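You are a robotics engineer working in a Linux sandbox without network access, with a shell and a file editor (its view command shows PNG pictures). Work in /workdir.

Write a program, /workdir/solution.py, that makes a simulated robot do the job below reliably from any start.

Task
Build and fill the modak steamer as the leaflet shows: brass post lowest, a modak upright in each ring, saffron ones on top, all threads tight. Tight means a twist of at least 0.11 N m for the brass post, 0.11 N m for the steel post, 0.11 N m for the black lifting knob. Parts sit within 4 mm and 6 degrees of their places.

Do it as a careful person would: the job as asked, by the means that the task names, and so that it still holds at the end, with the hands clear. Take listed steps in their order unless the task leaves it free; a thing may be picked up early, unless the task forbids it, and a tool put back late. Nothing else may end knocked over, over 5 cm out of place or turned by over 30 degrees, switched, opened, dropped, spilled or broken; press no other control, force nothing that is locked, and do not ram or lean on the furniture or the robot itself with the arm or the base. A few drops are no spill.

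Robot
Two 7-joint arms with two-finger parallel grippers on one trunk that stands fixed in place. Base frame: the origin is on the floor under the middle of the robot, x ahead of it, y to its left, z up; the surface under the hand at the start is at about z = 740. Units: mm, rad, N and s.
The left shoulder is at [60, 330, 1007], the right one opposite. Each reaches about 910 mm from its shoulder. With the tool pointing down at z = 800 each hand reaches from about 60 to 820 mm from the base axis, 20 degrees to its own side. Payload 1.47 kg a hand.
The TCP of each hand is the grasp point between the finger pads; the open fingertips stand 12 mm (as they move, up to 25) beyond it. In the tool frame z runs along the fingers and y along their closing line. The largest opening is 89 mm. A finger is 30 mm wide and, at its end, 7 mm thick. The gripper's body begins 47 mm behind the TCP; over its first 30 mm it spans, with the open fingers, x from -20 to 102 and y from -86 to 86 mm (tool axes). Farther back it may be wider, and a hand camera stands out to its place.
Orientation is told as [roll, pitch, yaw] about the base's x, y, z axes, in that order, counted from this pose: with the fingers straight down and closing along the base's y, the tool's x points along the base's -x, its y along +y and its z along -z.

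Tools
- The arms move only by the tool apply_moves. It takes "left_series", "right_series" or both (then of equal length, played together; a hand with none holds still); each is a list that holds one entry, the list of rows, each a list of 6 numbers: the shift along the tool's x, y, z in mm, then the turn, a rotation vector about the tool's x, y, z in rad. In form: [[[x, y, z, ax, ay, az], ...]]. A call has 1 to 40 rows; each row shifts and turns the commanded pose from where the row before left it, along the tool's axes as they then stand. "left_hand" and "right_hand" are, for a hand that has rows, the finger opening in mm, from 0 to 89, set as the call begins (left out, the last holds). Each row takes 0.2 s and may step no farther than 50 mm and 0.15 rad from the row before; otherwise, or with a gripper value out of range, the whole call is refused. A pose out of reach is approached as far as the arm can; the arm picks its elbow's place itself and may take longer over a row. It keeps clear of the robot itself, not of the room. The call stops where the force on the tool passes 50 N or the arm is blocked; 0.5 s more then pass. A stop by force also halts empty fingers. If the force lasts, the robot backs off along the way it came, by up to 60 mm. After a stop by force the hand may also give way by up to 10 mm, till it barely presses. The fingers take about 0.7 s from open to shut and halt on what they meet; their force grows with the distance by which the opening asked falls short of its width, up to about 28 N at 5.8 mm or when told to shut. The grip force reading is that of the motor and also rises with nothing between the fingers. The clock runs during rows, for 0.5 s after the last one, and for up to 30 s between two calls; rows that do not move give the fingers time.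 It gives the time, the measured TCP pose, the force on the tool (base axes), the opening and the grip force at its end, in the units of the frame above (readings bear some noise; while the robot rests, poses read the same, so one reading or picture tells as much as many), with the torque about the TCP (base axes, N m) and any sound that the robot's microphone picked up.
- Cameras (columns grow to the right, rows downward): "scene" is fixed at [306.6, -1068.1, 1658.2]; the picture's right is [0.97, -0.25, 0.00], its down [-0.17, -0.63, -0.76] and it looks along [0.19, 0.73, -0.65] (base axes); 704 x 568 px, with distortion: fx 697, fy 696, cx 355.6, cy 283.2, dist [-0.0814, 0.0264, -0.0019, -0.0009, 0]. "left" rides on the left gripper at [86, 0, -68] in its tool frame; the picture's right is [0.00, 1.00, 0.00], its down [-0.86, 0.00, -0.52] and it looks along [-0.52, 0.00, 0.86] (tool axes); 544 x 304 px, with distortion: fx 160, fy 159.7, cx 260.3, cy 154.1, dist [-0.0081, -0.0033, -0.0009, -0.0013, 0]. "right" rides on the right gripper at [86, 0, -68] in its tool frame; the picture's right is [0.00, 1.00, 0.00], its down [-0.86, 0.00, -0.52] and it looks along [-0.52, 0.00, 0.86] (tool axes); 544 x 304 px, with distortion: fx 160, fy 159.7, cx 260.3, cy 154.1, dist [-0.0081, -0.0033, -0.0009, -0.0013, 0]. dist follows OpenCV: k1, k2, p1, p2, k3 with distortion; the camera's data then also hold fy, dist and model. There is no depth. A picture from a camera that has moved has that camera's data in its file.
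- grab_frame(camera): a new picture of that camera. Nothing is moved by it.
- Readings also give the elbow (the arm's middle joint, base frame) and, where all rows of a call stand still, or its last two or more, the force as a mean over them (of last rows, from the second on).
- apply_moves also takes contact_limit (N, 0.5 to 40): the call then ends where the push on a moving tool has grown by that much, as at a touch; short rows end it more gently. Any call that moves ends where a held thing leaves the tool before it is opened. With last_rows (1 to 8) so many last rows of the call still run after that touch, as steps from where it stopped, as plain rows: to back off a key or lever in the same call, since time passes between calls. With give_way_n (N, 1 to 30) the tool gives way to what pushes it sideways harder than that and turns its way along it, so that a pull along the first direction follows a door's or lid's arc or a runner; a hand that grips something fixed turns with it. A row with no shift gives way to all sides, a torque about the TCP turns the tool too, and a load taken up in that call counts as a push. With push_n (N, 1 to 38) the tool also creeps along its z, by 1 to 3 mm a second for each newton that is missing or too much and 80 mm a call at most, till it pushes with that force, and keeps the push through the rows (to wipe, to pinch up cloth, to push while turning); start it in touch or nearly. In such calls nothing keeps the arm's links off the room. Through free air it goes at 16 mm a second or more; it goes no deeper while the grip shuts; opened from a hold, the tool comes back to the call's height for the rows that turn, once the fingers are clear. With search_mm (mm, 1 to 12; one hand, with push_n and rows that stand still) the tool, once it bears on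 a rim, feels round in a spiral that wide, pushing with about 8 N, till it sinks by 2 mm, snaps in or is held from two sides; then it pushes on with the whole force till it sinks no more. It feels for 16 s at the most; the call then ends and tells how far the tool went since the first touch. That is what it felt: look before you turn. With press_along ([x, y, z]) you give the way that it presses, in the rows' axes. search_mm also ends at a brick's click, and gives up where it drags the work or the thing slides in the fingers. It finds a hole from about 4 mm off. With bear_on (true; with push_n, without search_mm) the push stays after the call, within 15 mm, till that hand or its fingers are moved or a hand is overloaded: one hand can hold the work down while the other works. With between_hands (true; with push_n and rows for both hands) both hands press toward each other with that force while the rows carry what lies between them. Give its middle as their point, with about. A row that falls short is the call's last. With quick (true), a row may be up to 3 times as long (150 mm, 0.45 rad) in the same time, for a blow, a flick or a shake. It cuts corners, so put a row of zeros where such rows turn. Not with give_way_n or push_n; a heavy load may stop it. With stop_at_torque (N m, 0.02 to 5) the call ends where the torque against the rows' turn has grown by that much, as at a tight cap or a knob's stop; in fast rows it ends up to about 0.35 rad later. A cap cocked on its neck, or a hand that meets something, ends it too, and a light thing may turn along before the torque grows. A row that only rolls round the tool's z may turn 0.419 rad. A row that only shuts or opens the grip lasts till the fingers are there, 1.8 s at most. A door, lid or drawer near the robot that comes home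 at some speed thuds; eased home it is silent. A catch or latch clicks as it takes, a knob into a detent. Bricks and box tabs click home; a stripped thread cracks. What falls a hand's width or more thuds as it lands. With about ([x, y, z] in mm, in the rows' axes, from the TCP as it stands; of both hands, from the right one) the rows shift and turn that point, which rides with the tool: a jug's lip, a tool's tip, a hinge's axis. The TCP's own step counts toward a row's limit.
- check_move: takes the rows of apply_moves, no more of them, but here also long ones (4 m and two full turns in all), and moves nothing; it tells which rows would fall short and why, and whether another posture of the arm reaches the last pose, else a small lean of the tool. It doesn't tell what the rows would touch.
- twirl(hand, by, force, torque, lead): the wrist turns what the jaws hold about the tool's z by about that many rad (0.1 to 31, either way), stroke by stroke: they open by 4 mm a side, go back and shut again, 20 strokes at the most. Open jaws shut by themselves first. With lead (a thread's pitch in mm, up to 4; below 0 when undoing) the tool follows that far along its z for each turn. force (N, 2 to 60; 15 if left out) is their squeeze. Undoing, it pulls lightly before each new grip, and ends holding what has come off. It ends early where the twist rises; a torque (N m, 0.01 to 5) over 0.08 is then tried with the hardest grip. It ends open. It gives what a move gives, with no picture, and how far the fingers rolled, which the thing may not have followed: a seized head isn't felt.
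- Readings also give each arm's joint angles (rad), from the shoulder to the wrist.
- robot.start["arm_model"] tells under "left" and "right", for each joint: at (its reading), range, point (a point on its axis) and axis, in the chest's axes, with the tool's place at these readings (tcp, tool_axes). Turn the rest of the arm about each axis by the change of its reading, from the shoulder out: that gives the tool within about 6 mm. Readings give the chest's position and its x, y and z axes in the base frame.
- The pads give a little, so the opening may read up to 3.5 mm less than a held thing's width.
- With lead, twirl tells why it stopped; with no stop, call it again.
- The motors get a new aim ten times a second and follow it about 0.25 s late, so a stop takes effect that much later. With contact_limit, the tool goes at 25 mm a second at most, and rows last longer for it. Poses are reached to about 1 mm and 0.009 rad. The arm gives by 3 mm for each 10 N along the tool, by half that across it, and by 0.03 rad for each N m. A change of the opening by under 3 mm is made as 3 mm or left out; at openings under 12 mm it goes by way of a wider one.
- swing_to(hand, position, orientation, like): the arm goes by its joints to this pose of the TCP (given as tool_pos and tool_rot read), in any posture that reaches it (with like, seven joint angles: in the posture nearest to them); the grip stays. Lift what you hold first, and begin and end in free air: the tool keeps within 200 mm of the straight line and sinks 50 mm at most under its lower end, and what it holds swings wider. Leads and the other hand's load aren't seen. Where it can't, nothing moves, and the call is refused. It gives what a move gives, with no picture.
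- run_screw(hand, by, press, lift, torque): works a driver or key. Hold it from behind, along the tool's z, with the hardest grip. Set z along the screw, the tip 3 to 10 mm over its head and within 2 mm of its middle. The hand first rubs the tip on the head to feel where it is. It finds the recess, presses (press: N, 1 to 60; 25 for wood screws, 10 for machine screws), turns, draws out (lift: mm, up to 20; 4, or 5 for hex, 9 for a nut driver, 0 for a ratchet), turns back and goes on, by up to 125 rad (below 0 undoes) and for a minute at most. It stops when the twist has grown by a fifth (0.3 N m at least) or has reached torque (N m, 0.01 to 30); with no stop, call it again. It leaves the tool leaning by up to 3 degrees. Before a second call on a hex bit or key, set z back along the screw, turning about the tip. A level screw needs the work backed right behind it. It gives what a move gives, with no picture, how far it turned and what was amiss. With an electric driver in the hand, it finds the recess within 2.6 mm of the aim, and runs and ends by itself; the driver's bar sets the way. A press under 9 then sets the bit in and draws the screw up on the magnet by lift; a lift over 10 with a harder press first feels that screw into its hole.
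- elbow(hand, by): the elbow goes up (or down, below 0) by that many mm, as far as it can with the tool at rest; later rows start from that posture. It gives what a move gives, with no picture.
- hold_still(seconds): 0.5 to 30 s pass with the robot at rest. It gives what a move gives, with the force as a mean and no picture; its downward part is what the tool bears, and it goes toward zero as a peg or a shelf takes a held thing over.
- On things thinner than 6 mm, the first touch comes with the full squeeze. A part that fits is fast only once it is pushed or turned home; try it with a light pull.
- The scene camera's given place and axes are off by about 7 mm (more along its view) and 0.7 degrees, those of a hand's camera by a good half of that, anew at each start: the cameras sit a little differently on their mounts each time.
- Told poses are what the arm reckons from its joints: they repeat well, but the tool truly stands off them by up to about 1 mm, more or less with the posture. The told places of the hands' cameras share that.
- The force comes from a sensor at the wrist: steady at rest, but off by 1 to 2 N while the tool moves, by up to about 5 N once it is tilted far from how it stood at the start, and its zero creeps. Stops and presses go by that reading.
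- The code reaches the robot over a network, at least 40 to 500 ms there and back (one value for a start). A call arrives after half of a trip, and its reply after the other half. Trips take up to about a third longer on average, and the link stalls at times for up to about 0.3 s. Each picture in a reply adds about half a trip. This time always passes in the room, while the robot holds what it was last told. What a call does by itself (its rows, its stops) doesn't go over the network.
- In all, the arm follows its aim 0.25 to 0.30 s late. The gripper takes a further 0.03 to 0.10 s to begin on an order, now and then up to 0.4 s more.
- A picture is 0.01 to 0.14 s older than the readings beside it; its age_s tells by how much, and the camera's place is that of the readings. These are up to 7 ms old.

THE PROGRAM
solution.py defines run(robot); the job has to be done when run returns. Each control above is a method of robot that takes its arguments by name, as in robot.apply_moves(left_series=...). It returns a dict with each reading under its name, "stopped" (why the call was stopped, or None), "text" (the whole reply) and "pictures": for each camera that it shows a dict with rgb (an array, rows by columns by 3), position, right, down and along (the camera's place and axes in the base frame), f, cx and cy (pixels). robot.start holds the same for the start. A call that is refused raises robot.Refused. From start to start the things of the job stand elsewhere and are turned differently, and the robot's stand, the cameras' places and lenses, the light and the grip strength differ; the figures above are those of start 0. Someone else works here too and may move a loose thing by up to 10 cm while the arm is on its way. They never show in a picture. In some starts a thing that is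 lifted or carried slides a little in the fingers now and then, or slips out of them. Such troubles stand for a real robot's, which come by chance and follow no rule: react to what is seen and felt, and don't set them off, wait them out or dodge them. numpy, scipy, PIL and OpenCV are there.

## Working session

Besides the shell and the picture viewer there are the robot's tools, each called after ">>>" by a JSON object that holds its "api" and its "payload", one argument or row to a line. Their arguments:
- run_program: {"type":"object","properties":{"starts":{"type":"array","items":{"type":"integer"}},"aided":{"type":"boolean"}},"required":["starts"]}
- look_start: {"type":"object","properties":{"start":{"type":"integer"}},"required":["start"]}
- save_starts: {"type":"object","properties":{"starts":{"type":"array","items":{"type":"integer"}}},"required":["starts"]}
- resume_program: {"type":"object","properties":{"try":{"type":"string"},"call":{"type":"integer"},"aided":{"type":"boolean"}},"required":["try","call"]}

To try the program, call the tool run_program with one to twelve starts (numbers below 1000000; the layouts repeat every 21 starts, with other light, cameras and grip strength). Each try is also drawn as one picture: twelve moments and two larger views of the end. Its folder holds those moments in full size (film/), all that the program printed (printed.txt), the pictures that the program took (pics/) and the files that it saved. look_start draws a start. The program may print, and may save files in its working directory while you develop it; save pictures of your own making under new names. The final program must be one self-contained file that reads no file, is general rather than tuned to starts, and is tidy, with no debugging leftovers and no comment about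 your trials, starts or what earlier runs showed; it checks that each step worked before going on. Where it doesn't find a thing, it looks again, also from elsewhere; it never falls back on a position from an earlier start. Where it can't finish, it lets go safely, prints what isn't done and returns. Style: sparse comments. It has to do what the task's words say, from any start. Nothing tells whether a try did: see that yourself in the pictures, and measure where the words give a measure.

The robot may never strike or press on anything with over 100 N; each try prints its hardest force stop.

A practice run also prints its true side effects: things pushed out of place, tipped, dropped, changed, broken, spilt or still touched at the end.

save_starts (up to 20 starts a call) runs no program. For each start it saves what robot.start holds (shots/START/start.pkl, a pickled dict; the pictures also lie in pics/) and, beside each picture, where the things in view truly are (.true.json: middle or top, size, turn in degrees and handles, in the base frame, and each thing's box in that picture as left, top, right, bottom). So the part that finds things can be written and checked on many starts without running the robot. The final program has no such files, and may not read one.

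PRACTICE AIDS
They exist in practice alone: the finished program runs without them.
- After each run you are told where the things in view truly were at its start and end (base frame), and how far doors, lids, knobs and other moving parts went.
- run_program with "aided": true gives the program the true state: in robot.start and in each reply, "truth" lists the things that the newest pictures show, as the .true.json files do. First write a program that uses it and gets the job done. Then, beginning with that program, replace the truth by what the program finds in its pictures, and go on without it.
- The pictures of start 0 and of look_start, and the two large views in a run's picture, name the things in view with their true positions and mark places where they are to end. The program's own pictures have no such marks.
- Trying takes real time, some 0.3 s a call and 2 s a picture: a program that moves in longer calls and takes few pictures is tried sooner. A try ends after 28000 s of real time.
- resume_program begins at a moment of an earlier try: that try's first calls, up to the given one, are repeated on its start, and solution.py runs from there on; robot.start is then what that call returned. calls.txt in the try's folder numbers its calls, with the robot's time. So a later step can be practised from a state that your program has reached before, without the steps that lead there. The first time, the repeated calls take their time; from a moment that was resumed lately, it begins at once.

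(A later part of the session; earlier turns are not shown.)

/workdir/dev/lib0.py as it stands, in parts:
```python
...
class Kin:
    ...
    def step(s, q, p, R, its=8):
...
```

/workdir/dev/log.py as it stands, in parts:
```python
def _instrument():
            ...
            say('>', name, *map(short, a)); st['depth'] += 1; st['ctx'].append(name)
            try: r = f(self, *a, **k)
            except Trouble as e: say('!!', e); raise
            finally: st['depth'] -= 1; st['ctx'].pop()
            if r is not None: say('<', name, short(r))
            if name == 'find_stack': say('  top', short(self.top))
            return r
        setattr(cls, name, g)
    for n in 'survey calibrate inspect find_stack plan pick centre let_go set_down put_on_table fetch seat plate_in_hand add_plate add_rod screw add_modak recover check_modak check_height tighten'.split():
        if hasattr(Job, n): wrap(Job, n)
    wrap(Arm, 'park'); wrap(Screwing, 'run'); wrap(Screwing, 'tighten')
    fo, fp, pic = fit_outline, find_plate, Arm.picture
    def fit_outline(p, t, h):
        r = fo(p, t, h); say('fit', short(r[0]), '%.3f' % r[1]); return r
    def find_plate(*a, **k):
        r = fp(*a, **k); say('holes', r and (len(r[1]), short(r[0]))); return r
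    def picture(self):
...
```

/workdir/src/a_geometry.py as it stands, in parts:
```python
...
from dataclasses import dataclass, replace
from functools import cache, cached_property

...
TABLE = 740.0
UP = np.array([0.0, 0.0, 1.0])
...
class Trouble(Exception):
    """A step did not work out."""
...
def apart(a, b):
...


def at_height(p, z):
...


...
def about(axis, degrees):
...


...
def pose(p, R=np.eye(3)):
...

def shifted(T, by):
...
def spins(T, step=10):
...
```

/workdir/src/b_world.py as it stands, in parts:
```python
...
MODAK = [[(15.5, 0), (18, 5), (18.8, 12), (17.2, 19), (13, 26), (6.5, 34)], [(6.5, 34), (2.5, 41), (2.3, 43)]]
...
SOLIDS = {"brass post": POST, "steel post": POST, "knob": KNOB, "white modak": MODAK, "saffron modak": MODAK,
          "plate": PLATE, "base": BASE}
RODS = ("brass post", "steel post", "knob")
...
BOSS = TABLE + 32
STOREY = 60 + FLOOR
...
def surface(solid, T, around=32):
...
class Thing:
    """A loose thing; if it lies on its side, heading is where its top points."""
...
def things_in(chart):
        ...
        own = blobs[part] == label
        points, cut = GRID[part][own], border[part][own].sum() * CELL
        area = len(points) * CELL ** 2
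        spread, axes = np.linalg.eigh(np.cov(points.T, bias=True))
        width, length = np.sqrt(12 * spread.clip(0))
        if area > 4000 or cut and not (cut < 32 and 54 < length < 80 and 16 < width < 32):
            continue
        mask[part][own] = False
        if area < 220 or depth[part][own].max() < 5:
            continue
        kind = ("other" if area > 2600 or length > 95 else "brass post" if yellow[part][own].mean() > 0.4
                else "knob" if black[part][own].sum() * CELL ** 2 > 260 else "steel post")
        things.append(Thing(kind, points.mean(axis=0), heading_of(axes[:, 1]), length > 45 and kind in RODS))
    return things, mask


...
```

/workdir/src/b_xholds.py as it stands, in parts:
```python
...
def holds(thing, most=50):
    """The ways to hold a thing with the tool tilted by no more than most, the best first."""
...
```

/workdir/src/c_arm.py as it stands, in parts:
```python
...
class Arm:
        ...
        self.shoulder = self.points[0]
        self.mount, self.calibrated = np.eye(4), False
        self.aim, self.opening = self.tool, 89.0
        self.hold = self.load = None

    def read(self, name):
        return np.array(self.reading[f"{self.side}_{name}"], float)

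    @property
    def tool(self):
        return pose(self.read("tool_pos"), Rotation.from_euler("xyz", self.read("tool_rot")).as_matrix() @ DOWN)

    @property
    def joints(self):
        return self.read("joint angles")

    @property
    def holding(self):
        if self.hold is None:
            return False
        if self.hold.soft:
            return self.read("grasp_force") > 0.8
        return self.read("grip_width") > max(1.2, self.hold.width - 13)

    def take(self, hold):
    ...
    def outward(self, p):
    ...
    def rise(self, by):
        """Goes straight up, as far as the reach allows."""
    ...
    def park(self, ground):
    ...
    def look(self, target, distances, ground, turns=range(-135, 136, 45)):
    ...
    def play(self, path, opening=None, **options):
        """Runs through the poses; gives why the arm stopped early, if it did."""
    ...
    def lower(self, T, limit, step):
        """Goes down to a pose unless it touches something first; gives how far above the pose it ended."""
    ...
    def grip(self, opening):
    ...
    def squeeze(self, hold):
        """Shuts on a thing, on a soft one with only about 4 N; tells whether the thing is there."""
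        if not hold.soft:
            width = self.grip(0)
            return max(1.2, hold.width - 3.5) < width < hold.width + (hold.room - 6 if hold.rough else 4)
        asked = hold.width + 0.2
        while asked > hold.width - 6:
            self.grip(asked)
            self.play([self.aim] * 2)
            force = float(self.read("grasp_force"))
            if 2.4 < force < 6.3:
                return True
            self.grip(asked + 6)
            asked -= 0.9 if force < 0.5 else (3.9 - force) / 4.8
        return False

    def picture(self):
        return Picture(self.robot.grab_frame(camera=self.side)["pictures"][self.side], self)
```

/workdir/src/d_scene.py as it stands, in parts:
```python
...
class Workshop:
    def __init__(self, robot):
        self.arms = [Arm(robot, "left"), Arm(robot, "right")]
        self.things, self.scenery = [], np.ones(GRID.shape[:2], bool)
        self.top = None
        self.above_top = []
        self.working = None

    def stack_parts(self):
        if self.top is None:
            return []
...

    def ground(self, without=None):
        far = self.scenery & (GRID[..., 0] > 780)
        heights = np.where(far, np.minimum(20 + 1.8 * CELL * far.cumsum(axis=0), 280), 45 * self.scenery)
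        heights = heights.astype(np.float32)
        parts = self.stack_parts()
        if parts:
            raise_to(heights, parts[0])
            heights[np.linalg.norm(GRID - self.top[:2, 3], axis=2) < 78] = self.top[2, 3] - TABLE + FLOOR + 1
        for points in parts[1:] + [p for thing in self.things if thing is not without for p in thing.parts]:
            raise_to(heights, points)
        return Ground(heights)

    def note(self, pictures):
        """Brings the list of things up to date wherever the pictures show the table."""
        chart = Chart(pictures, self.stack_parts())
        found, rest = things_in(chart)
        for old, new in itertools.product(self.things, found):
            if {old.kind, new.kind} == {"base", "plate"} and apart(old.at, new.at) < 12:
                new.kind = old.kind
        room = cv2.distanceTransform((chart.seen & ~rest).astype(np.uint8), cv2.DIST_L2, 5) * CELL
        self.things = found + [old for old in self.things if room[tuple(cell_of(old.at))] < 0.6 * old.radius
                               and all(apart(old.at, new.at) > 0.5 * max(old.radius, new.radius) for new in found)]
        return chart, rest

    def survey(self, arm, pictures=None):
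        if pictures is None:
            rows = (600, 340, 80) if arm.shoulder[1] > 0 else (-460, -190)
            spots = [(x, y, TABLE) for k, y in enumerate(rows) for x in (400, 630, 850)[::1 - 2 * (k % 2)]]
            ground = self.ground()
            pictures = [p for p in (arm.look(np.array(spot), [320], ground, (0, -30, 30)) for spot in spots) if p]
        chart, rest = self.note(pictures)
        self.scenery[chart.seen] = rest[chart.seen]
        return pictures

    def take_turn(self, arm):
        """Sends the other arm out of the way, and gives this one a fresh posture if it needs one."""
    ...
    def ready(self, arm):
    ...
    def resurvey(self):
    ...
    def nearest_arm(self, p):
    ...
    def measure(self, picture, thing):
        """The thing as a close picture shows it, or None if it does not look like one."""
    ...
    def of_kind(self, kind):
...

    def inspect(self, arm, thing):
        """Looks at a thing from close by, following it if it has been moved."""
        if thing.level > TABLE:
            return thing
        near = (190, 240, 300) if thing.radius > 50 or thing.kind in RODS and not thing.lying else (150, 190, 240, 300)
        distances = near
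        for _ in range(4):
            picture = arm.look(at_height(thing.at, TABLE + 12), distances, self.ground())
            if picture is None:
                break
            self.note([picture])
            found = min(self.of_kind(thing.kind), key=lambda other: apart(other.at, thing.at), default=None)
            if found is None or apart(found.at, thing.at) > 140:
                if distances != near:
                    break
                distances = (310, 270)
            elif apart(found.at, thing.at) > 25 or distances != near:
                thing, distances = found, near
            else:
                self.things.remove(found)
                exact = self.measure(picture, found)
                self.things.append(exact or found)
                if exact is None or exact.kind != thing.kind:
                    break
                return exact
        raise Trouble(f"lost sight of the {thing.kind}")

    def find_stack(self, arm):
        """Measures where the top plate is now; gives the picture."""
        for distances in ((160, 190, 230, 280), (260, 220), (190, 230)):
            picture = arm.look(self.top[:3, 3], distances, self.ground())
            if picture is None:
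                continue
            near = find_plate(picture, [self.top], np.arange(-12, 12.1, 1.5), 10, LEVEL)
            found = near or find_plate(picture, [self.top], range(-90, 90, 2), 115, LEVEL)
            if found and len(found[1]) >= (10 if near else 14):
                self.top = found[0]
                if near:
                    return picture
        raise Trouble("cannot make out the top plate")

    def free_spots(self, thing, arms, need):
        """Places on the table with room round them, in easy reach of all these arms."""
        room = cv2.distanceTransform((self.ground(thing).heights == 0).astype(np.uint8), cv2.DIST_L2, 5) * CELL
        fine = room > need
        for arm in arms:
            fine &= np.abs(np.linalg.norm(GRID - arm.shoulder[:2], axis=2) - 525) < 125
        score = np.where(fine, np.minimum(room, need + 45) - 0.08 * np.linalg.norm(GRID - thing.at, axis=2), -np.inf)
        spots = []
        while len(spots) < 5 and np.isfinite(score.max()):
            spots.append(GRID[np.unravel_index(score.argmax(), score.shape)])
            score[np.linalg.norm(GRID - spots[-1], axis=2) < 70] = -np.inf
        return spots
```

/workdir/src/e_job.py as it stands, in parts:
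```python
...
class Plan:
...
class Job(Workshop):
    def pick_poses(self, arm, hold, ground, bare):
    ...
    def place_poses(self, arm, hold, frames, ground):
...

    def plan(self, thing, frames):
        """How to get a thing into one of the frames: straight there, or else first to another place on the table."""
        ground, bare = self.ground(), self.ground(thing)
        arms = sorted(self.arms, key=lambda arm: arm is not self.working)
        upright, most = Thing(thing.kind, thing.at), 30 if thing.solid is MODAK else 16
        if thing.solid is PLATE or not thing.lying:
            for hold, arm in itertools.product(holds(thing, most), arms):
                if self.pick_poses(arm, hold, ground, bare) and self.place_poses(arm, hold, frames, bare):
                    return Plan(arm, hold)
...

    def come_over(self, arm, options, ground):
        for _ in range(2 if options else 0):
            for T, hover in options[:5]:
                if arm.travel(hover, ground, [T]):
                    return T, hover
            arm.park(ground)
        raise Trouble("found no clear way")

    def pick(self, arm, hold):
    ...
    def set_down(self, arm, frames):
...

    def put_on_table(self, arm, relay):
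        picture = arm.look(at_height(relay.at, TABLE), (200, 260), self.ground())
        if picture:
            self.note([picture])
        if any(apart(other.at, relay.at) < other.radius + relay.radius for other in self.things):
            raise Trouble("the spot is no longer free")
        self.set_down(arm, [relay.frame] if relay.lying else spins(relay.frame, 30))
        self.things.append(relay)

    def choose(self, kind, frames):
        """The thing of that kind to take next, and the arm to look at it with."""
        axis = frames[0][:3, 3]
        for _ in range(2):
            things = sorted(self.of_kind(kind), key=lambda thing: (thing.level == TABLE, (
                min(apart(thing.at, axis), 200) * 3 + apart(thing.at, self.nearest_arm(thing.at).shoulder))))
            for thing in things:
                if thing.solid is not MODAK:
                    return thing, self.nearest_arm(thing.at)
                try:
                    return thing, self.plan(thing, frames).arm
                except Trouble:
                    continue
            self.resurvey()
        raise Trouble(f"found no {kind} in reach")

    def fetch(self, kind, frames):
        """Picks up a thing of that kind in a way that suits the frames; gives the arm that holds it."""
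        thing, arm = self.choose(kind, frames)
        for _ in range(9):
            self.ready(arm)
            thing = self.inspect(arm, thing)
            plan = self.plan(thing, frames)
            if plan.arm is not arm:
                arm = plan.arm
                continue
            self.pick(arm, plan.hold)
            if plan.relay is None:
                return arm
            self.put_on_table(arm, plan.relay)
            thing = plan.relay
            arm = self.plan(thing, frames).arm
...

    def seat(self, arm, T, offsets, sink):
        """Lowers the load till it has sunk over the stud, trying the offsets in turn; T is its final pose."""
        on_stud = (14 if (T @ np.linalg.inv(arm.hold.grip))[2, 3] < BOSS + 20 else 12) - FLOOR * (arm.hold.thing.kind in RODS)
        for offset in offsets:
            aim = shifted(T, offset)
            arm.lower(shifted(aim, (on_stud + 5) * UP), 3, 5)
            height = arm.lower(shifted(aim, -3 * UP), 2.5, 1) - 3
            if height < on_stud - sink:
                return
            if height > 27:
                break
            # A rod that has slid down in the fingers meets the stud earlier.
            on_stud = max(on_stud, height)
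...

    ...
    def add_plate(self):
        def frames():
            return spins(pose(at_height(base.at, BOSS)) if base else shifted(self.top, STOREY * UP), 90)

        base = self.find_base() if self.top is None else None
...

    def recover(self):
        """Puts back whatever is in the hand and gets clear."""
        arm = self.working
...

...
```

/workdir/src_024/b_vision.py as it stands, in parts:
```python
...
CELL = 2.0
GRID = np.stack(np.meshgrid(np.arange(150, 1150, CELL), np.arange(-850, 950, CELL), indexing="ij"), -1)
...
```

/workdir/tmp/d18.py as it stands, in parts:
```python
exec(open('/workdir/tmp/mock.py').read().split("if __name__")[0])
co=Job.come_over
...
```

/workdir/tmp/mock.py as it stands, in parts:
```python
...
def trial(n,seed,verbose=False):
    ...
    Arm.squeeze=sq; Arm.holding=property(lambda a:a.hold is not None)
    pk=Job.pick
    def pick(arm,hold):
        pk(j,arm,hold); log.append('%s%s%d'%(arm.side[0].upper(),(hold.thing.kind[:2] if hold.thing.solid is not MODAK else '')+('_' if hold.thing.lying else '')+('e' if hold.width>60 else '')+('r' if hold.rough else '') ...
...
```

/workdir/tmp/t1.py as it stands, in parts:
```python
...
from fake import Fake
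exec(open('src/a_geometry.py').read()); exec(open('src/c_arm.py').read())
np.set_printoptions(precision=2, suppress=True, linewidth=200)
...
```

View /workdir/start0/pics/000_scene.png

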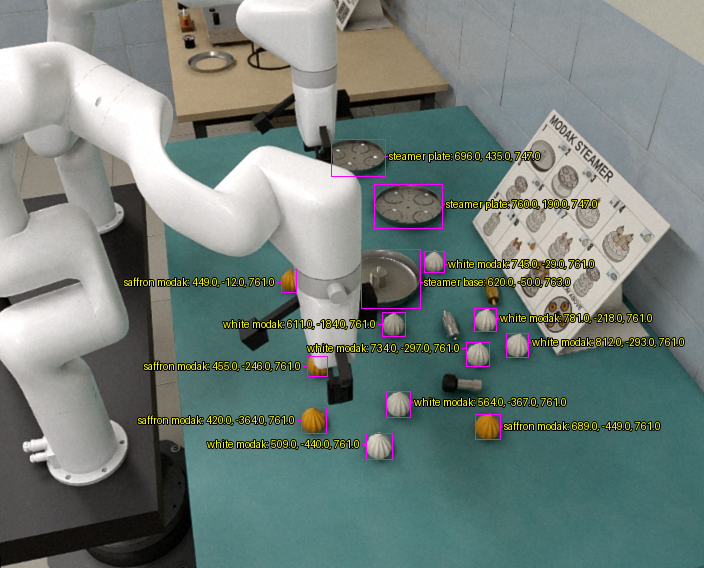

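```bash
cd /workdir && rm -rf src_027 && cp -r src src_027 && python3 - <<'EOF'
import re
def sub(f, old, new):
    s=open(f).read(); assert s.count(old)==1,(f,old,s.count(old)); open(f,'w').write(s.replace(old,new))

# ---- world
f='src/b_world.py'
sub(f,'''    @property
    def parts(self):
        return surface(self.solid, self.frame)
''','''    @property
    def frames(self):
        """The poses in which it may be put down here."""
        return [self.frame] if self.lying else spins(self.frame, 30)

    @property
    def parts(self):
        return surface(self.solid, self.frame)
''')
sub(f,'''        if area < 220 or depth[part][own].max() < 5:
            continue
        kind = ("other" if area > 2600 or length > 95 else "brass post" if yellow[part][own].mean() > 0.4
''','''        if area < 220 or depth[part][own].max() < 5:
            continue
        odd = area > 2600 or length > 95 or width < 15 or depth[part][own].max() < 7
        kind = ("other" if odd else "brass post" if yellow[part][own].mean() > 0.4
''')

# ---- arm
f='src/c_arm.py'
sub(f,'''            return self.read("grasp_force") > 0.8''','''            return self.read("grasp_force") > 0.6''')
s=open(f).read()
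a=s.index('        asked = hold.width + 0.2'); b=s.index('    def picture(self)')
s=s[:a]+'''        asked = hold.width - 0.6
        for _ in range(6):
            self.grip(asked)
            self.play([self.aim] * 2)
            force = float(self.read("grasp_force"))
            if 1.7 < force < 6.5:
                return True
            self.grip(asked + 6)
            asked -= 0.9 if force < 0.5 else max((3.6 - force) / 4.8, -1.0)
        return False

'''+s[b:]
s=s.replace("on a soft one with only about 4 N","on a soft one with only about 3 N")
open(f,'w').write(s)

# ---- scene
f='src/d_scene.py'
sub(f,'''        self.working = None

''','''        self.working = None
        self.doubts = []

''')
sub(f,'''    def ground(self, without=None):
''','''    def ground(self, *without, storeys=0):
        """What stands on the table; with storeys, the stack is as high as it will be then, and a little wider."""
''')
sub(f,'''        for points in parts[1:] + [p for thing in self.things if thing is not without for p in thing.parts]:
''','''        if parts and storeys:
            top = pose(at_height(self.top[:3, 3], BOSS + (storeys - 1) * STOREY))
            parts += surface([[(96, 15)], [(78, 45)], [(27, 74)]], top)
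        for points in parts[1:] + [p for thing in self.things if thing not in without for p in thing.parts]:
''')
sub(f,'''                               and all(apart(old.at, new.at) > 0.5 * max(old.radius, new.radius) for new in found)]
        return chart, rest
''','''                               and all(apart(old.at, new.at) > 0.5 * max(old.radius, new.radius) for new in found)]
        if self.top is not None:
            self.things = [thing for thing in self.things if thing.level > TABLE or apart(thing.at, self.top[:3, 3]) > 86]
        self.scenery &= rest | ~chart.seen
        return chart, rest
''')
sub(f,'''        self.scenery[chart.seen] = rest[chart.seen]
''','''        self.scenery[chart.seen] = rest[chart.seen]
        patches, _ = ndimage.label(self.scenery)
        self.scenery &= np.bincount(patches.ravel())[patches] * CELL ** 2 > 1000
''')
s=open(f).read()
a=s.index('    def inspect(self'); b=s.index('    def find_stack(self')
s=s[:a]+'''    def doubted(self, thing):
        return sum(kind == thing.kind and apart(at, thing.at) < 30 for kind, at in self.doubts)

    def search(self, kind):
        """Looks over the table again, and then closely at whatever may have been mistaken, till a thing of that kind shows."""
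        def missing():
            return all(self.doubted(thing) for thing in self.of_kind(kind))

        if missing():
            self.resurvey()
        for thing in [thing for thing in self.things if thing.kind in (*RODS, "other")]:
            if missing():
                arm = self.nearest_arm(thing.at)
                self.take_turn(arm)
                self.glance(arm, thing.at, (190, 240, 300))
        if not self.of_kind(kind):
            raise Trouble(f"found no {kind}")

    def glance(self, arm, at, distances, turns=range(-135, 136, 45)):
        picture = arm.look(at_height(at, TABLE + 12), distances, self.ground(), turns)
        if picture:
            self.note([picture])
        return picture

    def inspect(self, arm, thing):
        """Looks at a thing from close by, following it if it has been moved."""
        if thing.level > TABLE:
            return thing

        def nearest(within):
            return min((other for other in self.of_kind(thing.kind) if apart(other.at, thing.at) < within),
                       key=lambda other: apart(other.at, thing.at), default=None)

        near = (190, 240, 300) if thing.radius > 50 or thing.kind in RODS and not thing.lying else (150, 190, 240, 300)
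        for turns in (range(-135, 136, 45), range(-135, 136, 45), (-110, -70, 70, 110), (-25, 25)):
            picture = self.glance(arm, thing.at, near, turns)
            found = picture and nearest(25)
            if found:
                self.things.remove(found)
                exact = self.measure(picture, found)
                self.things.append(exact or found)
                if exact and exact.kind == thing.kind:
                    return exact
                if exact:
                    break
            self.glance(arm, thing.at, (310, 270), turns)
            if not nearest(140):
                break
            thing = nearest(140)
        self.doubts.append((thing.kind, thing.at))
        raise Trouble(f"lost sight of the {thing.kind}")

'''+s[b:]
a=s.index('    def free_spots(self')
s=s[:a]+'''    def free_spots(self, thing, arms, need, clear_of=None):
        """Places on the table with room round them, in easy reach of all these arms."""
        room = cv2.distanceTransform((self.ground(thing).heights == 0).astype(np.uint8), cv2.DIST_L2, 5) * CELL
        fine = room > need
        if clear_of:
            fine &= np.linalg.norm(GRID - clear_of.at, axis=2) > 140 + thing.radius + clear_of.radius
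        for arm in arms:
            fine &= np.abs(np.linalg.norm(GRID - arm.shoulder[:2], axis=2) - 525) < 125
        score = np.where(fine, np.minimum(room, need + 45) - 0.08 * np.linalg.norm(GRID - thing.at, axis=2), -np.inf)
        spots = []
        while len(spots) < 6 and np.isfinite(score.max()):
            spots.append(GRID[np.unravel_index(score.argmax(), score.shape)])
            score[np.linalg.norm(GRID - spots[-1], axis=2) < 70] = -np.inf
        return spots
'''
open(f,'w').write(s)

# ---- job
f='src/e_job.py'
s=open(f).read()
a=s.index('    def plan(self'); b=s.index('    def come_over(self')
s=s[:a]+'''    def ways(self, thing, most=50):
        return itertools.product(holds(thing, most), sorted(self.arms, key=lambda arm: arm is not self.working))

    def picks(self, thing, ground, bare, most=50):
        """The holds and arms with which a thing can be picked up, the best first."""
        return ((hold, arm) for hold, arm in self.ways(thing, most) if self.pick_poses(arm, hold, ground, bare))

    def plan(self, thing, frames):
        """How to get a thing into one of the frames: straight there, or else first to another place on the table."""
        ground, bare = self.ground(), self.ground(thing)
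        upright, most = Thing(thing.kind, thing.at), 30 if thing.solid is MODAK else 16
        for hold, arm in () if thing.lying else self.picks(thing, ground, bare, most):
            if self.place_poses(arm, hold, frames, bare):
                return Plan(arm, hold)
        placer = next((arm for hold, arm in self.ways(upright, most) if self.place_poses(arm, hold, frames, bare)), None)
        if placer is None:
            raise Trouble(f"cannot reach the place for the {thing.kind}")
        picks = [(hold, arm) for hold, arm in self.picks(thing, ground, bare) if not hold.rough]
        need = upright.radius + (45 if thing.kind in RODS else 24)
        for company in ([placer], []) if thing.lying else ([placer],):
            spots = {arm: self.free_spots(thing, [arm] + company, need) for arm in self.arms}
            for hold, arm in picks:
                for relay in (Thing(thing.kind, spot) for spot in spots[arm]):
                    if self.place_poses(arm, hold, relay.frames, bare):
                        return Plan(arm, hold, relay)
        return self.plan_aside(thing)

    def plan_aside(self, thing, clear_of=None):
        """How to move a thing to a place where it is easy to get at, however high the stack grows."""
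        ground, bare, later = self.ground(), self.ground(thing), self.ground(thing, storeys=3)

        @cache
        def relays(arm):
            places = [Thing(thing.kind, spot, arm.outward(spot) + swing, thing.lying)
                      for spot in self.free_spots(thing, [arm], thing.radius + 32, clear_of)
                      for swing in ((180, 135, 225, 90, 270) if thing.lying else (0,))]
            return [relay for relay in places if any(self.pick_poses(arm, hold, later, later) for hold in handy(relay))]

        return next((Plan(arm, hold, relay) for hold, arm in self.picks(thing, ground, bare) for relay in relays(arm)
                     if self.place_poses(arm, hold, relay.frames, bare)), None)

    def obstacle(self, thing):
        """A neighbour that can be moved and keeps the hand from a thing."""
        others = sorted((other for other in self.things if other is not thing and other.kind in SOLIDS
                         and other.kind != "base" and apart(other.at, thing.at) < 260),
                        key=lambda other: apart(other.at, thing.at) - other.radius)
        for n in range(1, len(others) + 1):
            if any(self.picks(thing, self.ground(*others[:n]), self.ground(thing, *others[:n]))):
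                others = others[n - 1::-1] + others[n:]
                break
        for other in others:
            if self.plan_aside(other, thing):
                return other
        raise Trouble(f"cannot get at the {thing.kind}")

    def shut_out(self, storeys):
        """The things that would be hard to get at once the stack is that high."""
        later = self.ground(*self.things, storeys=storeys)

        def hard(thing):
            return all(hold.rough for hold, _ in itertools.islice(self.picks(thing, later, later), 1))

        return [thing for thing in self.things if thing.kind in SOLIDS
                and (hard(thing) or thing.lying and hard(replace(thing, heading=thing.heading + 180)))]

'''+s[b:]
a=s.index('    def put_on_table(self'); b=s.index('    def seat(self')
s=s[:a]+'''    def put_on_table(self, arm, relay):
        self.glance(arm, relay.at, (200, 260))
        if any(apart(other.at, relay.at) < other.radius + relay.radius for other in self.things):
            raise Trouble("the spot is no longer free")
        self.set_down(arm, relay.frames)
        self.things.append(relay)

    def take_up(self, thing, arm, planner, make_room=True):
        """Picks up a thing as planned after a close look, first moving any neighbour that is in the way."""
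        for _ in range(7):
            self.ready(arm)
            thing = self.inspect(arm, thing)
            plan = planner(thing)
            if plan and plan.arm is arm:
                self.pick(arm, plan.hold)
                return plan
            if plan:
                arm = plan.arm
            elif make_room:
                self.move_aside(self.obstacle(thing), thing)
            else:
                break
        raise Trouble(f"cannot get at the {thing.kind}")

    def move_aside(self, thing, clear_of=None):
        plan = self.take_up(thing, self.nearest_arm(thing.at), lambda seen: self.plan_aside(seen, clear_of), not clear_of)
        self.put_on_table(plan.arm, plan.relay)

    def choose(self, kind, frames):
        """The thing of that kind to take next, and the arm to look at it with."""
        self.search(kind)
        things = sorted(self.of_kind(kind), key=lambda thing: (
            thing.level == TABLE, self.doubted(thing),
            3 * min(apart(thing.at, frames[0][:3, 3]), 200) + apart(thing.at, self.nearest_arm(thing.at).shoulder)))
        for thing in things if SOLIDS[kind] is MODAK else ():
            plan = self.plan(thing, frames)
            if plan:
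                return thing, plan.arm
        return things[0], self.nearest_arm(things[0].at)

    def fetch(self, kind, frames):
        """Picks up a thing of that kind in a way that suits the frames; gives the arm that holds it."""
        thing, arm = self.choose(kind, frames)
        for _ in range(5):
            plan = self.take_up(thing, arm, lambda seen: self.plan(seen, frames))
            if plan.relay is None:
                return plan.arm
            self.put_on_table(plan.arm, plan.relay)
            thing = plan.relay
            arm = (self.plan(thing, frames) or plan).arm
        raise Trouble(f"could not get a good hold of the {kind}")

'''+s[b:]
s=s.replace('''            return spins(pose(at_height(base.at, BOSS)) if base else shifted(self.top, STOREY * UP), 90)
''','''            # Tightening the next rod drags an upper plate round a little, so it is set ahead by that much.
            return spins(pose(at_height(base.at, BOSS)) if base else self.top @ pose(STOREY * UP, about(UP, 8)), 90)
''')
a=s.index('    def recover(self')
s=s[:a]+'''    def put_back(self, arm):
        thing = arm.hold.thing
        for spot in [thing.at] + self.free_spots(thing, [arm], thing.radius + 25):
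            with suppress(Trouble):
                return self.put_on_table(arm, replace(thing, at=spot, level=TABLE))
            arm.rise(30)
            if not arm.holding:
                return None
        with suppress(Trouble):
            arm.lower(pose(at_height(arm.aim[:3, 3], TABLE), arm.aim[:3, :3]), 2.5, 3)
        return None

    def recover(self):
        """Puts back whatever is in the hand and gets clear."""
        arm = self.working
        arm.rise(50)
        if arm.holding:
            self.put_back(arm)
        if arm.hold:
            arm.grip(arm.hold.opening)
            arm.take(None)
            arm.rise(60)
            self.resurvey()

    def attempt(self, name, step, tries=6):
        for _ in range(tries):
            try:
                step()
                return True
            except Trouble as trouble:
                print(f"{name}: {trouble}")
                with suppress(Trouble):
                    self.recover()
                if isinstance(trouble, Stuck):
                    break
        return False

    def look_ahead(self, storeys):
        for thing in self.shut_out(storeys):
            self.attempt(f"moving the {thing.kind} clear of the stack", partial(self.move_aside, thing), 3)

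    def steps(self):
        yield "look over the left side", partial(self.ready, self.arms[0])
        for storey, (rod, colour) in enumerate(zip(RODS, ("white", "white", "saffron")), 1):
            plate = f"plate {storey}", self.add_plate
            room = f"make way for storey {storey}", partial(self.look_ahead, storey)
            yield from (plate, ("look over the right side", partial(self.ready, self.arms[1])), room) if storey == 1 else (
                room, plate)
            yield rod, partial(self.add_rod, rod)
            for n in range(1, 5):
                yield f"{colour} modak {n} on plate {storey}", partial(self.add_modak, f"{colour} modak")


def run(robot):
    job = Job(robot)
    left = list(itertools.dropwhile(lambda step: job.attempt(*step), job.steps()))
    with suppress(Trouble):
        job.working.park(job.ground())
    print("not done: " + "; ".join(name for name, _ in left) if left else "the steamer is built and filled")
'''
open(f,'w').write(s)
sub('src/a_geometry.py','from functools import cache, cached_property','from functools import cache, cached_property, partial')
open('src/b_xholds.py','a').write('''

def handy(thing):
    """The holds from which a thing can be put in its place, or stood up if it lies."""
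    return [hold for hold in holds(thing, 50 if thing.lying else 16)
            if not hold.rough and (hold.grip[2, 2] < -0.65 or not thing.lying)]
''')
sub('dev/log.py',"'survey calibrate inspect","'survey calibrate search obstacle move_aside look_ahead plan_aside put_back inspect")
sub('tmp/mock.py',"    pk=Job.pick\n","    pk=Job.pick; ma=Job.move_aside\n    def aside(t,c=None): log.append('[room' if c else '[ahead'); ma(j,t,c); log.append(']')\n    j.move_aside=aside\n")
EOF
./build.sh dev/log.py; (OMP_NUM_THREADS=1 python3 tmp/mock.py 100 0 1 2 3 4 5 > tmp/m1.txt 2>&1 &  OMP_NUM_THREADS=1 python3 tmp/mock.py 100 6 7 8 9 10 11 > tmp/m2.txt 2>&1; wait); cat tmp/m1.txt tmp/m2.txt
```

```text
0 100 | Lpl0|||Lbr_0 Lbr_42 Lbr0|R8|R0|R0|R0|| Lpl0|Rst_0 Rst_42 Rst0|R0|R0|R8|R8|| Lpl0|Lkn_0 Lkn_36 Rkn0|R0|R0|R0|R0 | calls 363 pics 74 rows 3198 21s
1 101 | Lpl0|||Lbr_42 Lbr0|R29|L0|R15|R8|[ahead R48 ]|Lpl0|Rst_0 Rst_42 Lst0|L8|R22|R0 L0|R22|| Lpl0|Rkn_36 Lkn8|L15|L15|L0|L8 | calls 367 pics 74 rows 3327 19s
2 102 | Lpl0|||Lbr_48 Lbr0|L0|L0|L0|R0|[ahead Lkn_e29 ]|Lpl0|Rst_42 Lst0|L8|R8|R22|R15|| Lpl0|Lkn_36 Lkn0|L0|L8|L15|R8 | calls 337 pics 69 rows 3105 14s
3 103 | Lpl0|||Lbr_42 Lbr0|R8|R0|R0|R0|| Lpl0|Rst_0 Rst_42 Rst0|R8|R0|R8|R8|| Lpl9|Rkn_36 Lkn0|L0|L8|R8|R0 | calls 332 pics 67 rows 2966 14s
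4 104 | Lpl0|||Rbr_0 Rbr_42 Lbr0|L0|L0|L0|R0|[ahead Lkn_29 ]|Lpl0|Rst_42 Lst0|L8|R8|R15|R15|| Lpl0|Lkn_36 Lkn0|L8|L0|L8|L0 | calls 345 pics 70 rows 3077 16s
5 105 | Lpl0|||Rbr_42 Rbr0|R0|R0|R0|R0|| Lpl0|Lst_15 Lst_48 Lst0|R0|R0|R0|R15|| Lpl0|Lkn_36 Rkn0|R0|R15|R0|R0 | calls 334 pics 68 rows 3036 16s
6 106 | Lpl0|||Rbr_42 Rbr0|R0|R0|R0|R0|| Lpl0|Rst_42 Rst0|R0|R0|R8|R22|| Lpl0|Rkn_36 Rkn0|R8|R0|R0|R0 | calls 318 pics 64 rows 2841 12s
7 107 | Lpl0|||Rbr_0 Rbr_48 Rbr0|L0|L0|R0|R0|| Lpl0|Rst_42 Rst0|R8|R15|L22|R29|| Lpl0|Rkn_36 Rkn0|L0|L0|L0|L0 | calls 336 pics 67 rows 3103 14s
8 108 | Lpl0|||Rbr_15 Rbr_42 Rbr0|L0|L0|L0|L0|| Lpl0|Rst_0 Rst_42 Lst0|R15|R0|R15|R15|| Lpl7|Rkn_0 Rkn_36 Lkn0|L8|L8|L0|R0 | calls 359 pics 73 rows 3133 19s
9 109 | Lpl0|||Lbr_0 Rbr_42 Lbr0|L0|L0|L0|L0|| Lpl0|Lst_22 Lst_42 Lst0|L22|L0|L8|R22|| Lpl0|Rkn_36 Lkn0|L8|L0|L0|L22 | calls 347 pics 71 rows 3216 19s
10 110 | Lpl0|||Rbr_42 Lbr0|L0|L15|L0|L0|| Lpl0|Rst_0 Rst_48 Lst0|L0|R8|R22|R22|| Lpl0|Rkn_8 Rkn_36 Lkn0|L0|L0|L0|R8 | calls 348 pics 70 rows 3071 18s
11 111 | Lpl0|||Rbr_42 Lbr0|L0|L0|L0|L0|[ahead Lst_0 ]|Lpl0|Lst_42 Lst0|L0|L0|R15|L15|| Lpl0|Rkn_36 Lkn0|R22|R8|L15|R22 | calls 338 pics 68 rows 3079 17s
```

>>> {"api": "run_program", "payload": {
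  "starts": [1,2,3,4,6,7]
}}

```text
start 1: the program ran to its end; ended at 2268 s after 1091 calls; force stops 0; side effects: none; picture: runs/028_start1/film.png
truly, at the start (base frame, mm): steamer base middle [698.0, 94.0, 763.0], turned 0.0 degrees; steamer plate middle [546.0, 318.0, 747.0], turned -99.0 degrees; white modak middle [562.0, -24.0, 761.0], turned -97.0 degrees; white modak middle [766.0, -76.0, 761.0], turned 136.0 degrees; white modak middle [654.0, -138.0, 761.0], turned 47.0 degrees; white modak middle [836.0, -202.0, 761.0], turned -142.0 degrees; steamer plate middle [732.0, 579.0, 747.0], turned 7.0 degrees; white modak middle [870.0, -48.0, 761.0], turned 87.0 degrees; white modak middle [758.0, -249.0, 761.0], turned -163.0 degrees; white modak middle [712.0, -355.0, 761.0], turned -103.0 degrees; white modak middle [632.0, -354.0, 761.0], turned -115.0 degrees; steamer plate middle [803.0, 340.0, 747.0], turned -49.0 degrees; saffron modak middle [498.0, 89.0, 761.0], turned -129.0 degrees; saffron modak middle [560.0, -233.0, 761.0], turned 109.0 degrees; saffron modak middle [472.0, -88.0, 761.0], turned -98.0 degrees; saffron modak middle [467.0, -233.0, 761.0], turned -77.0 degrees
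truly, at the end (base frame, mm): steamer base middle [699.0, 91.0, 763.0], turned -16.0 degrees; steamer plate middle [700.0, 91.0, 779.0], turned -106.0 degrees; white modak middle [686.0, 41.0, 796.0], turned -171.0 degrees; white modak middle [653.0, 103.0, 796.0], turned 7.0 degrees; white modak middle [683.0, 41.0, 857.0], turned -101.0 degrees; steamer plate middle [700.0, 91.0, 840.0], turned -109.0 degrees; white modak middle [651.0, 107.0, 857.0], turned 36.0 degrees; white modak middle [717.0, 136.0, 857.0], turned -138.0 degrees; white modak middle [748.0, 73.0, 857.0], turned -149.0 degrees; white modak middle [749.0, 75.0, 796.0], turned -170.0 degrees; steamer plate middle [699.0, 92.0, 901.0], turned -110.0 degrees; saffron modak middle [716.0, 138.0, 918.0], turned -30.0 degrees; saffron modak middle [498.0, -154.0, 761.0], turned 50.0 degrees; saffron modak middle [687.0, 48.0, 912.0], turned -71.0 degrees; saffron modak middle [745.0, 75.0, 918.0], turned -42.0 degrees; brass post middle [699.0, 91.0, 811.0], turned 147.0 degrees
moving the knob clear of the stack: stopped in row 3 (left hand): the held thing left the tool; the commanded pose is now the measured one
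moving the knob clear of the stack: stopped in row 15 (left hand): the held thing left the tool; the commanded pose is now the measured one
moving the knob clear of the stack: lost sight of the knob
steel post: stopped in row 22 (left hand): the held thing left the tool; the commanded pose is now the measured one
knob: stopped in row 3 (left hand): the held thing left the tool; the commanded pose is now the measured one
saffron modak 2 on plate 3: stopped in row 7 (left hand): the held thing left the tool; the commanded pose is now the measured one
saffron modak 3 on plate 3: no upright modak shows in the ring
saffron modak 3 on plate 3: the saffron modak touched down too early
saffron modak 3 on plate 3: the saffron modak touched down too early
saffron modak 3 on plate 3: the saffron modak touched down too early
saffron modak 3 on plate 3: the saffron modak touched down too early
saffron modak 3 on plate 3: the saffron modak touched down too early
not done: saffron modak 3 on plate 3; saffron modak 4 on plate 3
calls 1091 pics 233 t 2267.6

start 2: the program ran to its end; ended at 1749 s after 707 calls; force stops 0; side effects: none; picture: runs/028_start2/film.png
truly, at the start (base frame, mm): steamer base middle [620.0, 150.0, 763.0], turned -90.0 degrees; steamer plate middle [536.0, 360.0, 747.0], turned -90.0 degrees; white modak middle [775.0, -19.0, 761.0], turned -78.0 degrees; white modak middle [695.0, -173.0, 761.0], turned 47.0 degrees; white modak middle [557.0, -294.0, 761.0], turned -49.0 degrees; white modak middle [529.0, -30.0, 761.0], turned 176.0 degrees; steamer plate middle [560.0, 641.0, 747.0], turned 2.0 degrees; white modak middle [609.0, -165.0, 761.0], turned -37.0 degrees; white modak middle [488.0, -95.0, 761.0], turned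 -56.0 degrees; white modak middle [473.0, 121.0, 761.0], turned 166.0 degrees; white modak middle [677.0, -245.0, 761.0], turned 109.0 degrees; steamer plate middle [811.0, 365.0, 747.0], turned -73.0 degrees; saffron modak middle [468.0, 207.0, 761.0], turned -83.0 degrees; saffron modak middle [719.0, -96.0, 761.0], turned -127.0 degrees; saffron modak middle [793.0, -184.0, 761.0], turned -105.0 degrees; saffron modak middle [701.0, -6.0, 761.0], turned 120.0 degrees
truly, at the end (base frame, mm): steamer base middle [620.0, 144.0, 763.0], turned -112.0 degrees; steamer plate middle [619.0, 143.0, 779.0], turned 159.0 degrees; white modak middle [574.0, 164.0, 857.0], turned -128.0 degrees; white modak middle [598.0, 96.0, 857.0], turned 98.0 degrees; white modak middle [573.0, 159.0, 796.0], turned -73.0 degrees; white modak middle [601.0, 95.0, 796.0], turned 103.0 degrees; steamer plate middle [619.0, 144.0, 840.0], turned -116.0 degrees; white modak middle [664.0, 121.0, 857.0], turned -20.0 degrees; white modak middle [665.0, 123.0, 796.0], turned 173.0 degrees; white modak middle [640.0, 187.0, 857.0], turned -163.0 degrees; steamer plate middle [620.0, 144.0, 901.0], turned 154.0 degrees; saffron modak middle [665.0, 121.0, 918.0], turned -131.0 degrees; saffron modak middle [641.0, 187.0, 918.0], turned -30.0 degrees; saffron modak middle [576.0, 164.0, 918.0], turned -131.0 degrees; saffron modak middle [598.0, 98.0, 918.0], turned -159.0 degrees; brass post middle [620.0, 144.0, 811.0], turned 16.0 degrees
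plate 3: the plate has moved
the steamer is built and filled
calls 707 pics 130 t 1748.6

start 3: the program ran to its end; ended at 3250 s after 1847 calls; force stops 0; side effects: none; picture: runs/028_start3/film.png
truly, at the start (base frame, mm): steamer base middle [613.0, 64.0, 763.0], turned -91.0 degrees; steamer plate middle [543.0, 284.0, 747.0], turned -170.0 degrees; white modak middle [757.0, -132.0, 761.0], turned 105.0 degrees; white modak middle [670.0, -108.0, 761.0], turned 67.0 degrees; white modak middle [754.0, -212.0, 761.0], turned 113.0 degrees; white modak middle [532.0, -268.0, 761.0], turned 162.0 degrees; steamer plate middle [518.0, 514.0, 747.0], turned 94.0 degrees; white modak middle [667.0, -200.0, 761.0], turned 80.0 degrees; white modak middle [605.0, -363.0, 761.0], turned 164.0 degrees; white modak middle [472.0, -60.0, 761.0], turned 157.0 degrees; white modak middle [565.0, -84.0, 761.0], turned 33.0 degrees; steamer plate middle [864.0, 339.0, 747.0], turned -12.0 degrees; saffron modak middle [475.0, 47.0, 761.0], turned 58.0 degrees; saffron modak middle [355.0, -166.0, 761.0], turned -148.0 degrees; saffron modak middle [496.0, -337.0, 761.0], turned 152.0 degrees; saffron modak middle [759.0, -321.0, 761.0], turned 106.0 degrees
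truly, at the end (base frame, mm): steamer base middle [613.0, 62.0, 763.0], turned -93.0 degrees; steamer plate middle [613.0, 61.0, 779.0], turned 178.0 degrees; white modak middle [702.0, -428.0, 761.0], turned 81.0 degrees; white modak middle [664.0, 58.0, 796.0], turned 117.0 degrees; white modak middle [598.0, -483.0, 761.0], turned 83.0 degrees; steamer plate middle [613.0, 62.0, 840.0], turned 6.0 degrees; white modak middle [592.0, -172.0, 755.0], turned 92.0 degrees; white modak middle [605.0, -363.0, 761.0], turned 164.0 degrees; white modak middle [564.0, 60.0, 796.0], turned 123.0 degrees; white modak middle [612.0, 11.0, 796.0], turned 97.0 degrees; steamer plate middle [864.0, 339.0, 747.0], turned -12.0 degrees; saffron modak middle [475.0, 47.0, 761.0], turned 58.0 degrees; saffron modak middle [355.0, -166.0, 761.0], turned -148.0 degrees; saffron modak middle [496.0, -337.0, 761.0], turned 152.0 degrees; saffron modak middle [484.0, -455.0, 761.0], turned 88.0 degrees; brass post middle [613.0, 62.0, 811.0], turned 58.0 degrees
moving the steel post clear of the stack: cannot get at the steel post
moving the steel post clear of the stack: cannot get at the steel post
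moving the steel post clear of the stack: cannot get at the steel post
white modak 1 on plate 1: the modak stands off the middle of its ring
moving the steel post clear of the stack: cannot get at the steel post
moving the steel post clear of the stack: stopped in row 4 (right hand): the held thing left the tool; the commanded pose is now the measured one
moving the steel post clear of the stack: cannot get at the steel post
steel post: cannot get at the steel post
steel post: stopped in row 4 (right hand): the held thing left the tool; the commanded pose is now the measured one
steel post: stopped in row 3 (right hand): the held thing left the tool; the commanded pose is now the measured one
steel post: stopped in row 3 (right hand): the held thing left the tool; the commanded pose is now the measured one
steel post: stopped in row 3 (right hand): the held thing left the tool; the commanded pose is now the measured one
steel post: stopped in row 4 (right hand): the held thing left the tool; the commanded pose is now the measured one
not done: steel post; white modak 1 on plate 2; white modak 2 on plate 2; white modak 3 on plate 2; white modak 4 on plate 2; make way for storey 3; plate 3; knob; saffron modak 1 on plate 3; saffron modak 2 on plate 3; saffron modak 3 on plate 3; saffron modak 4 on plate 3
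calls 1847 pics 399 t 3249.9

start 4: the program ran to its end; ended at 748 s after 368 calls; force stops 0; side effects: none; picture: runs/028_start4/film.png
truly, at the start (base frame, mm): steamer base middle [629.0, 101.0, 763.0], turned -91.0 degrees; steamer plate middle [541.0, 329.0, 747.0], turned -86.0 degrees; white modak middle [646.0, -109.0, 761.0], turned -165.0 degrees; white modak middle [796.0, -79.0, 761.0], turned 76.0 degrees; white modak middle [397.0, -130.0, 761.0], turned -74.0 degrees; white modak middle [558.0, -79.0, 761.0], turned -132.0 degrees; steamer plate middle [681.0, 586.0, 747.0], turned 132.0 degrees; white modak middle [439.0, 195.0, 761.0], turned -70.0 degrees; white modak middle [733.0, -149.0, 761.0], turned 2.0 degrees; white modak middle [645.0, -209.0, 761.0], turned -128.0 degrees; white modak middle [733.0, -64.0, 761.0], turned -178.0 degrees; steamer plate middle [770.0, 327.0, 747.0], turned -35.0 degrees; saffron modak middle [482.0, -27.0, 761.0], turned 30.0 degrees; saffron modak middle [404.0, 36.0, 761.0], turned -59.0 degrees; saffron modak middle [556.0, -197.0, 761.0], turned 120.0 degrees; saffron modak middle [474.0, -258.0, 761.0], turned -51.0 degrees
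truly, at the end (base frame, mm): steamer base middle [625.0, 101.0, 763.0], turned -90.0 degrees; steamer plate middle [625.0, 100.0, 779.0], turned -180.0 degrees; white modak middle [646.0, -109.0, 761.0], turned -165.0 degrees; white modak middle [796.0, -79.0, 761.0], turned 76.0 degrees; white modak middle [677.0, 102.0, 796.0], turned -18.0 degrees; white modak middle [557.0, -74.0, 761.0], turned -101.0 degrees; steamer plate middle [681.0, 586.0, 747.0], turned 132.0 degrees; white modak middle [584.0, 138.0, 796.0], turned -90.0 degrees; white modak middle [733.0, -149.0, 761.0], turned 2.0 degrees; white modak middle [645.0, -209.0, 761.0], turned -128.0 degrees; white modak middle [733.0, -64.0, 761.0], turned -178.0 degrees; steamer plate middle [770.0, 327.0, 747.0], turned -35.0 degrees; saffron modak middle [482.0, -27.0, 761.0], turned 30.0 degrees; saffron modak middle [404.0, 36.0, 761.0], turned -59.0 degrees; saffron modak middle [556.0, -197.0, 761.0], turned 120.0 degrees; saffron modak middle [474.0, -258.0, 761.0], turned -51.0 degrees
white modak 2 on plate 1: the white modak slipped out
white modak 2 on plate 1: the white modak touched down too early
white modak 2 on plate 1: the white modak touched down too early
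white modak 2 on plate 1: the white modak touched down too early
white modak 2 on plate 1: the white modak touched down too early
white modak 2 on plate 1: the white modak touched down too early
not done: white modak 2 on plate 1; white modak 3 on plate 1; white modak 4 on plate 1; make way for storey 2; plate 2; steel post; white modak 1 on plate 2; white modak 2 on plate 2; white modak 3 on plate 2; white modak 4 on plate 2; make way for storey 3; plate 3; knob; saffron modak 1 on plate 3; saffron modak 2 on plate 3; saffron modak 3 on plate 3; saffron modak 4 on plate 3
calls 368 pics 84 t 748.1

start 6: the program ran to its end; ended at 1663 s after 777 calls; force stops 0; side effects: none; picture: runs/028_start6/film.png
truly, at the start (base frame, mm): steamer base middle [620.0, 0.0, 763.0], turned -90.0 degrees; steamer plate middle [546.0, 208.0, 747.0], turned -6.0 degrees; white modak middle [647.0, -164.0, 761.0], turned 33.0 degrees; white modak middle [400.0, -28.0, 761.0], turned -95.0 degrees; white modak middle [560.0, -213.0, 761.0], turned 10.0 degrees; white modak middle [742.0, -343.0, 761.0], turned 85.0 degrees; steamer plate middle [618.0, 467.0, 747.0], turned -93.0 degrees; white modak middle [473.0, -118.0, 761.0], turned 40.0 degrees; white modak middle [774.0, -207.0, 761.0], turned -39.0 degrees; white modak middle [814.0, -98.0, 761.0], turned 123.0 degrees; white modak middle [661.0, -294.0, 761.0], turned -53.0 degrees; steamer plate middle [781.0, 228.0, 747.0], turned -40.0 degrees; saffron modak middle [539.0, -129.0, 761.0], turned -173.0 degrees; saffron modak middle [583.0, -301.0, 761.0], turned 165.0 degrees; saffron modak middle [399.0, -230.0, 761.0], turned 52.0 degrees; saffron modak middle [694.0, -452.0, 761.0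], turned 63.0 degrees
truly, at the end (base frame, mm): steamer base middle [620.0, -1.0, 763.0], turned -122.0 degrees; steamer plate middle [621.0, -2.0, 779.0], turned 59.0 degrees; white modak middle [594.0, -42.0, 796.0], turned 74.0 degrees; white modak middle [663.0, -28.0, 796.0], turned -79.0 degrees; white modak middle [579.0, 24.0, 796.0], turned -35.0 degrees; white modak middle [652.0, 38.0, 857.0], turned 135.0 degrees; steamer plate middle [620.0, -1.0, 840.0], turned -131.0 degrees; white modak middle [587.0, -37.0, 857.0], turned 1.0 degrees; white modak middle [583.0, 30.0, 857.0], turned 65.0 degrees; white modak middle [657.0, -35.0, 857.0], turned -93.0 degrees; steamer plate middle [621.0, -2.0, 901.0], turned -111.0 degrees; saffron modak middle [639.0, 45.0, 918.0], turned 64.0 degrees; saffron modak middle [602.0, -47.0, 918.0], turned -129.0 degrees; saffron modak middle [667.0, -21.0, 918.0], turned 88.0 degrees; saffron modak middle [574.0, 15.0, 918.0], turned 54.0 degrees; brass post middle [620.0, -1.0, 811.0], turned 113.0 degrees
brass post: stopped in row 15 (right hand): the held thing left the tool; the commanded pose is now the measured one
plate 2: the plate has moved
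saffron modak 2 on plate 3: the modak stands off the middle of its ring
the steamer is built and filled
calls 777 pics 151 t 1662.7

start 7: the program ran to its end; ended at 1507 s after 699 calls; force stops 0; side effects: none; picture: runs/028_start7/film.png
truly, at the start (base frame, mm): steamer base middle [509.0, 167.0, 763.0], turned 98.0 degrees; steamer plate middle [508.0, 399.0, 747.0], turned 178.0 degrees; white modak middle [512.0, -209.0, 761.0], turned 102.0 degrees; white modak middle [604.0, -110.0, 761.0], turned -100.0 degrees; white modak middle [632.0, -273.0, 761.0], turned 132.0 degrees; white modak middle [314.0, -224.0, 761.0], turned -112.0 degrees; steamer plate middle [577.0, 649.0, 747.0], turned 41.0 degrees; white modak middle [819.0, 54.0, 761.0], turned 161.0 degrees; white modak middle [816.0, -31.0, 761.0], turned 17.0 degrees; white modak middle [692.0, -22.0, 761.0], turned 64.0 degrees; white modak middle [806.0, -135.0, 761.0], turned -78.0 degrees; steamer plate middle [744.0, 363.0, 747.0], turned -40.0 degrees; saffron modak middle [561.0, -26.0, 761.0], turned -142.0 degrees; saffron modak middle [324.0, -149.0, 761.0], turned 133.0 degrees; saffron modak middle [701.0, 53.0, 761.0], turned 23.0 degrees; saffron modak middle [392.0, -81.0, 761.0], turned -89.0 degrees
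truly, at the end (base frame, mm): steamer base middle [512.0, 168.0, 763.0], turned 95.0 degrees; steamer plate middle [512.0, 168.0, 779.0], turned 87.0 degrees; white modak middle [462.0, 170.0, 796.0], turned -124.0 degrees; white modak middle [512.0, 117.0, 796.0], turned -146.0 degrees; white modak middle [564.0, 166.0, 796.0], turned -48.0 degrees; steamer plate middle [513.0, 168.0, 840.0], turned -6.0 degrees; white modak middle [509.0, 117.0, 857.0], turned -95.0 degrees; white modak middle [468.0, 169.0, 851.0], turned 166.0 degrees; white modak middle [564.0, 163.0, 857.0], turned 78.0 degrees; white modak middle [519.0, 216.0, 857.0], turned -8.0 degrees; steamer plate middle [744.0, 363.0, 747.0], turned -40.0 degrees; saffron modak middle [561.0, -26.0, 761.0], turned -142.0 degrees; saffron modak middle [324.0, -149.0, 761.0], turned 133.0 degrees; saffron modak middle [701.0, 53.0, 761.0], turned 23.0 degrees; saffron modak middle [392.0, -81.0, 761.0], turned -89.0 degrees; steel post middle [512.0, 168.0, 872.0], turned 27.0 degrees
white modak 4 on plate 2: stopped in row 9 (right hand): the held thing left the tool; the commanded pose is now the measured one
white modak 4 on plate 2: no upright modak shows in the ring
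white modak 4 on plate 2: found no white modak
white modak 4 on plate 2: found no white modak
white modak 4 on plate 2: found no white modak
white modak 4 on plate 2: found no white modak
not done: white modak 4 on plate 2; make way for storey 3; plate 3; knob; saffron modak 1 on plate 3; saffron modak 2 on plate 3; saffron modak 3 on plate 3; saffron modak 4 on plate 3
calls 699 pics 180 t 1506.8
```

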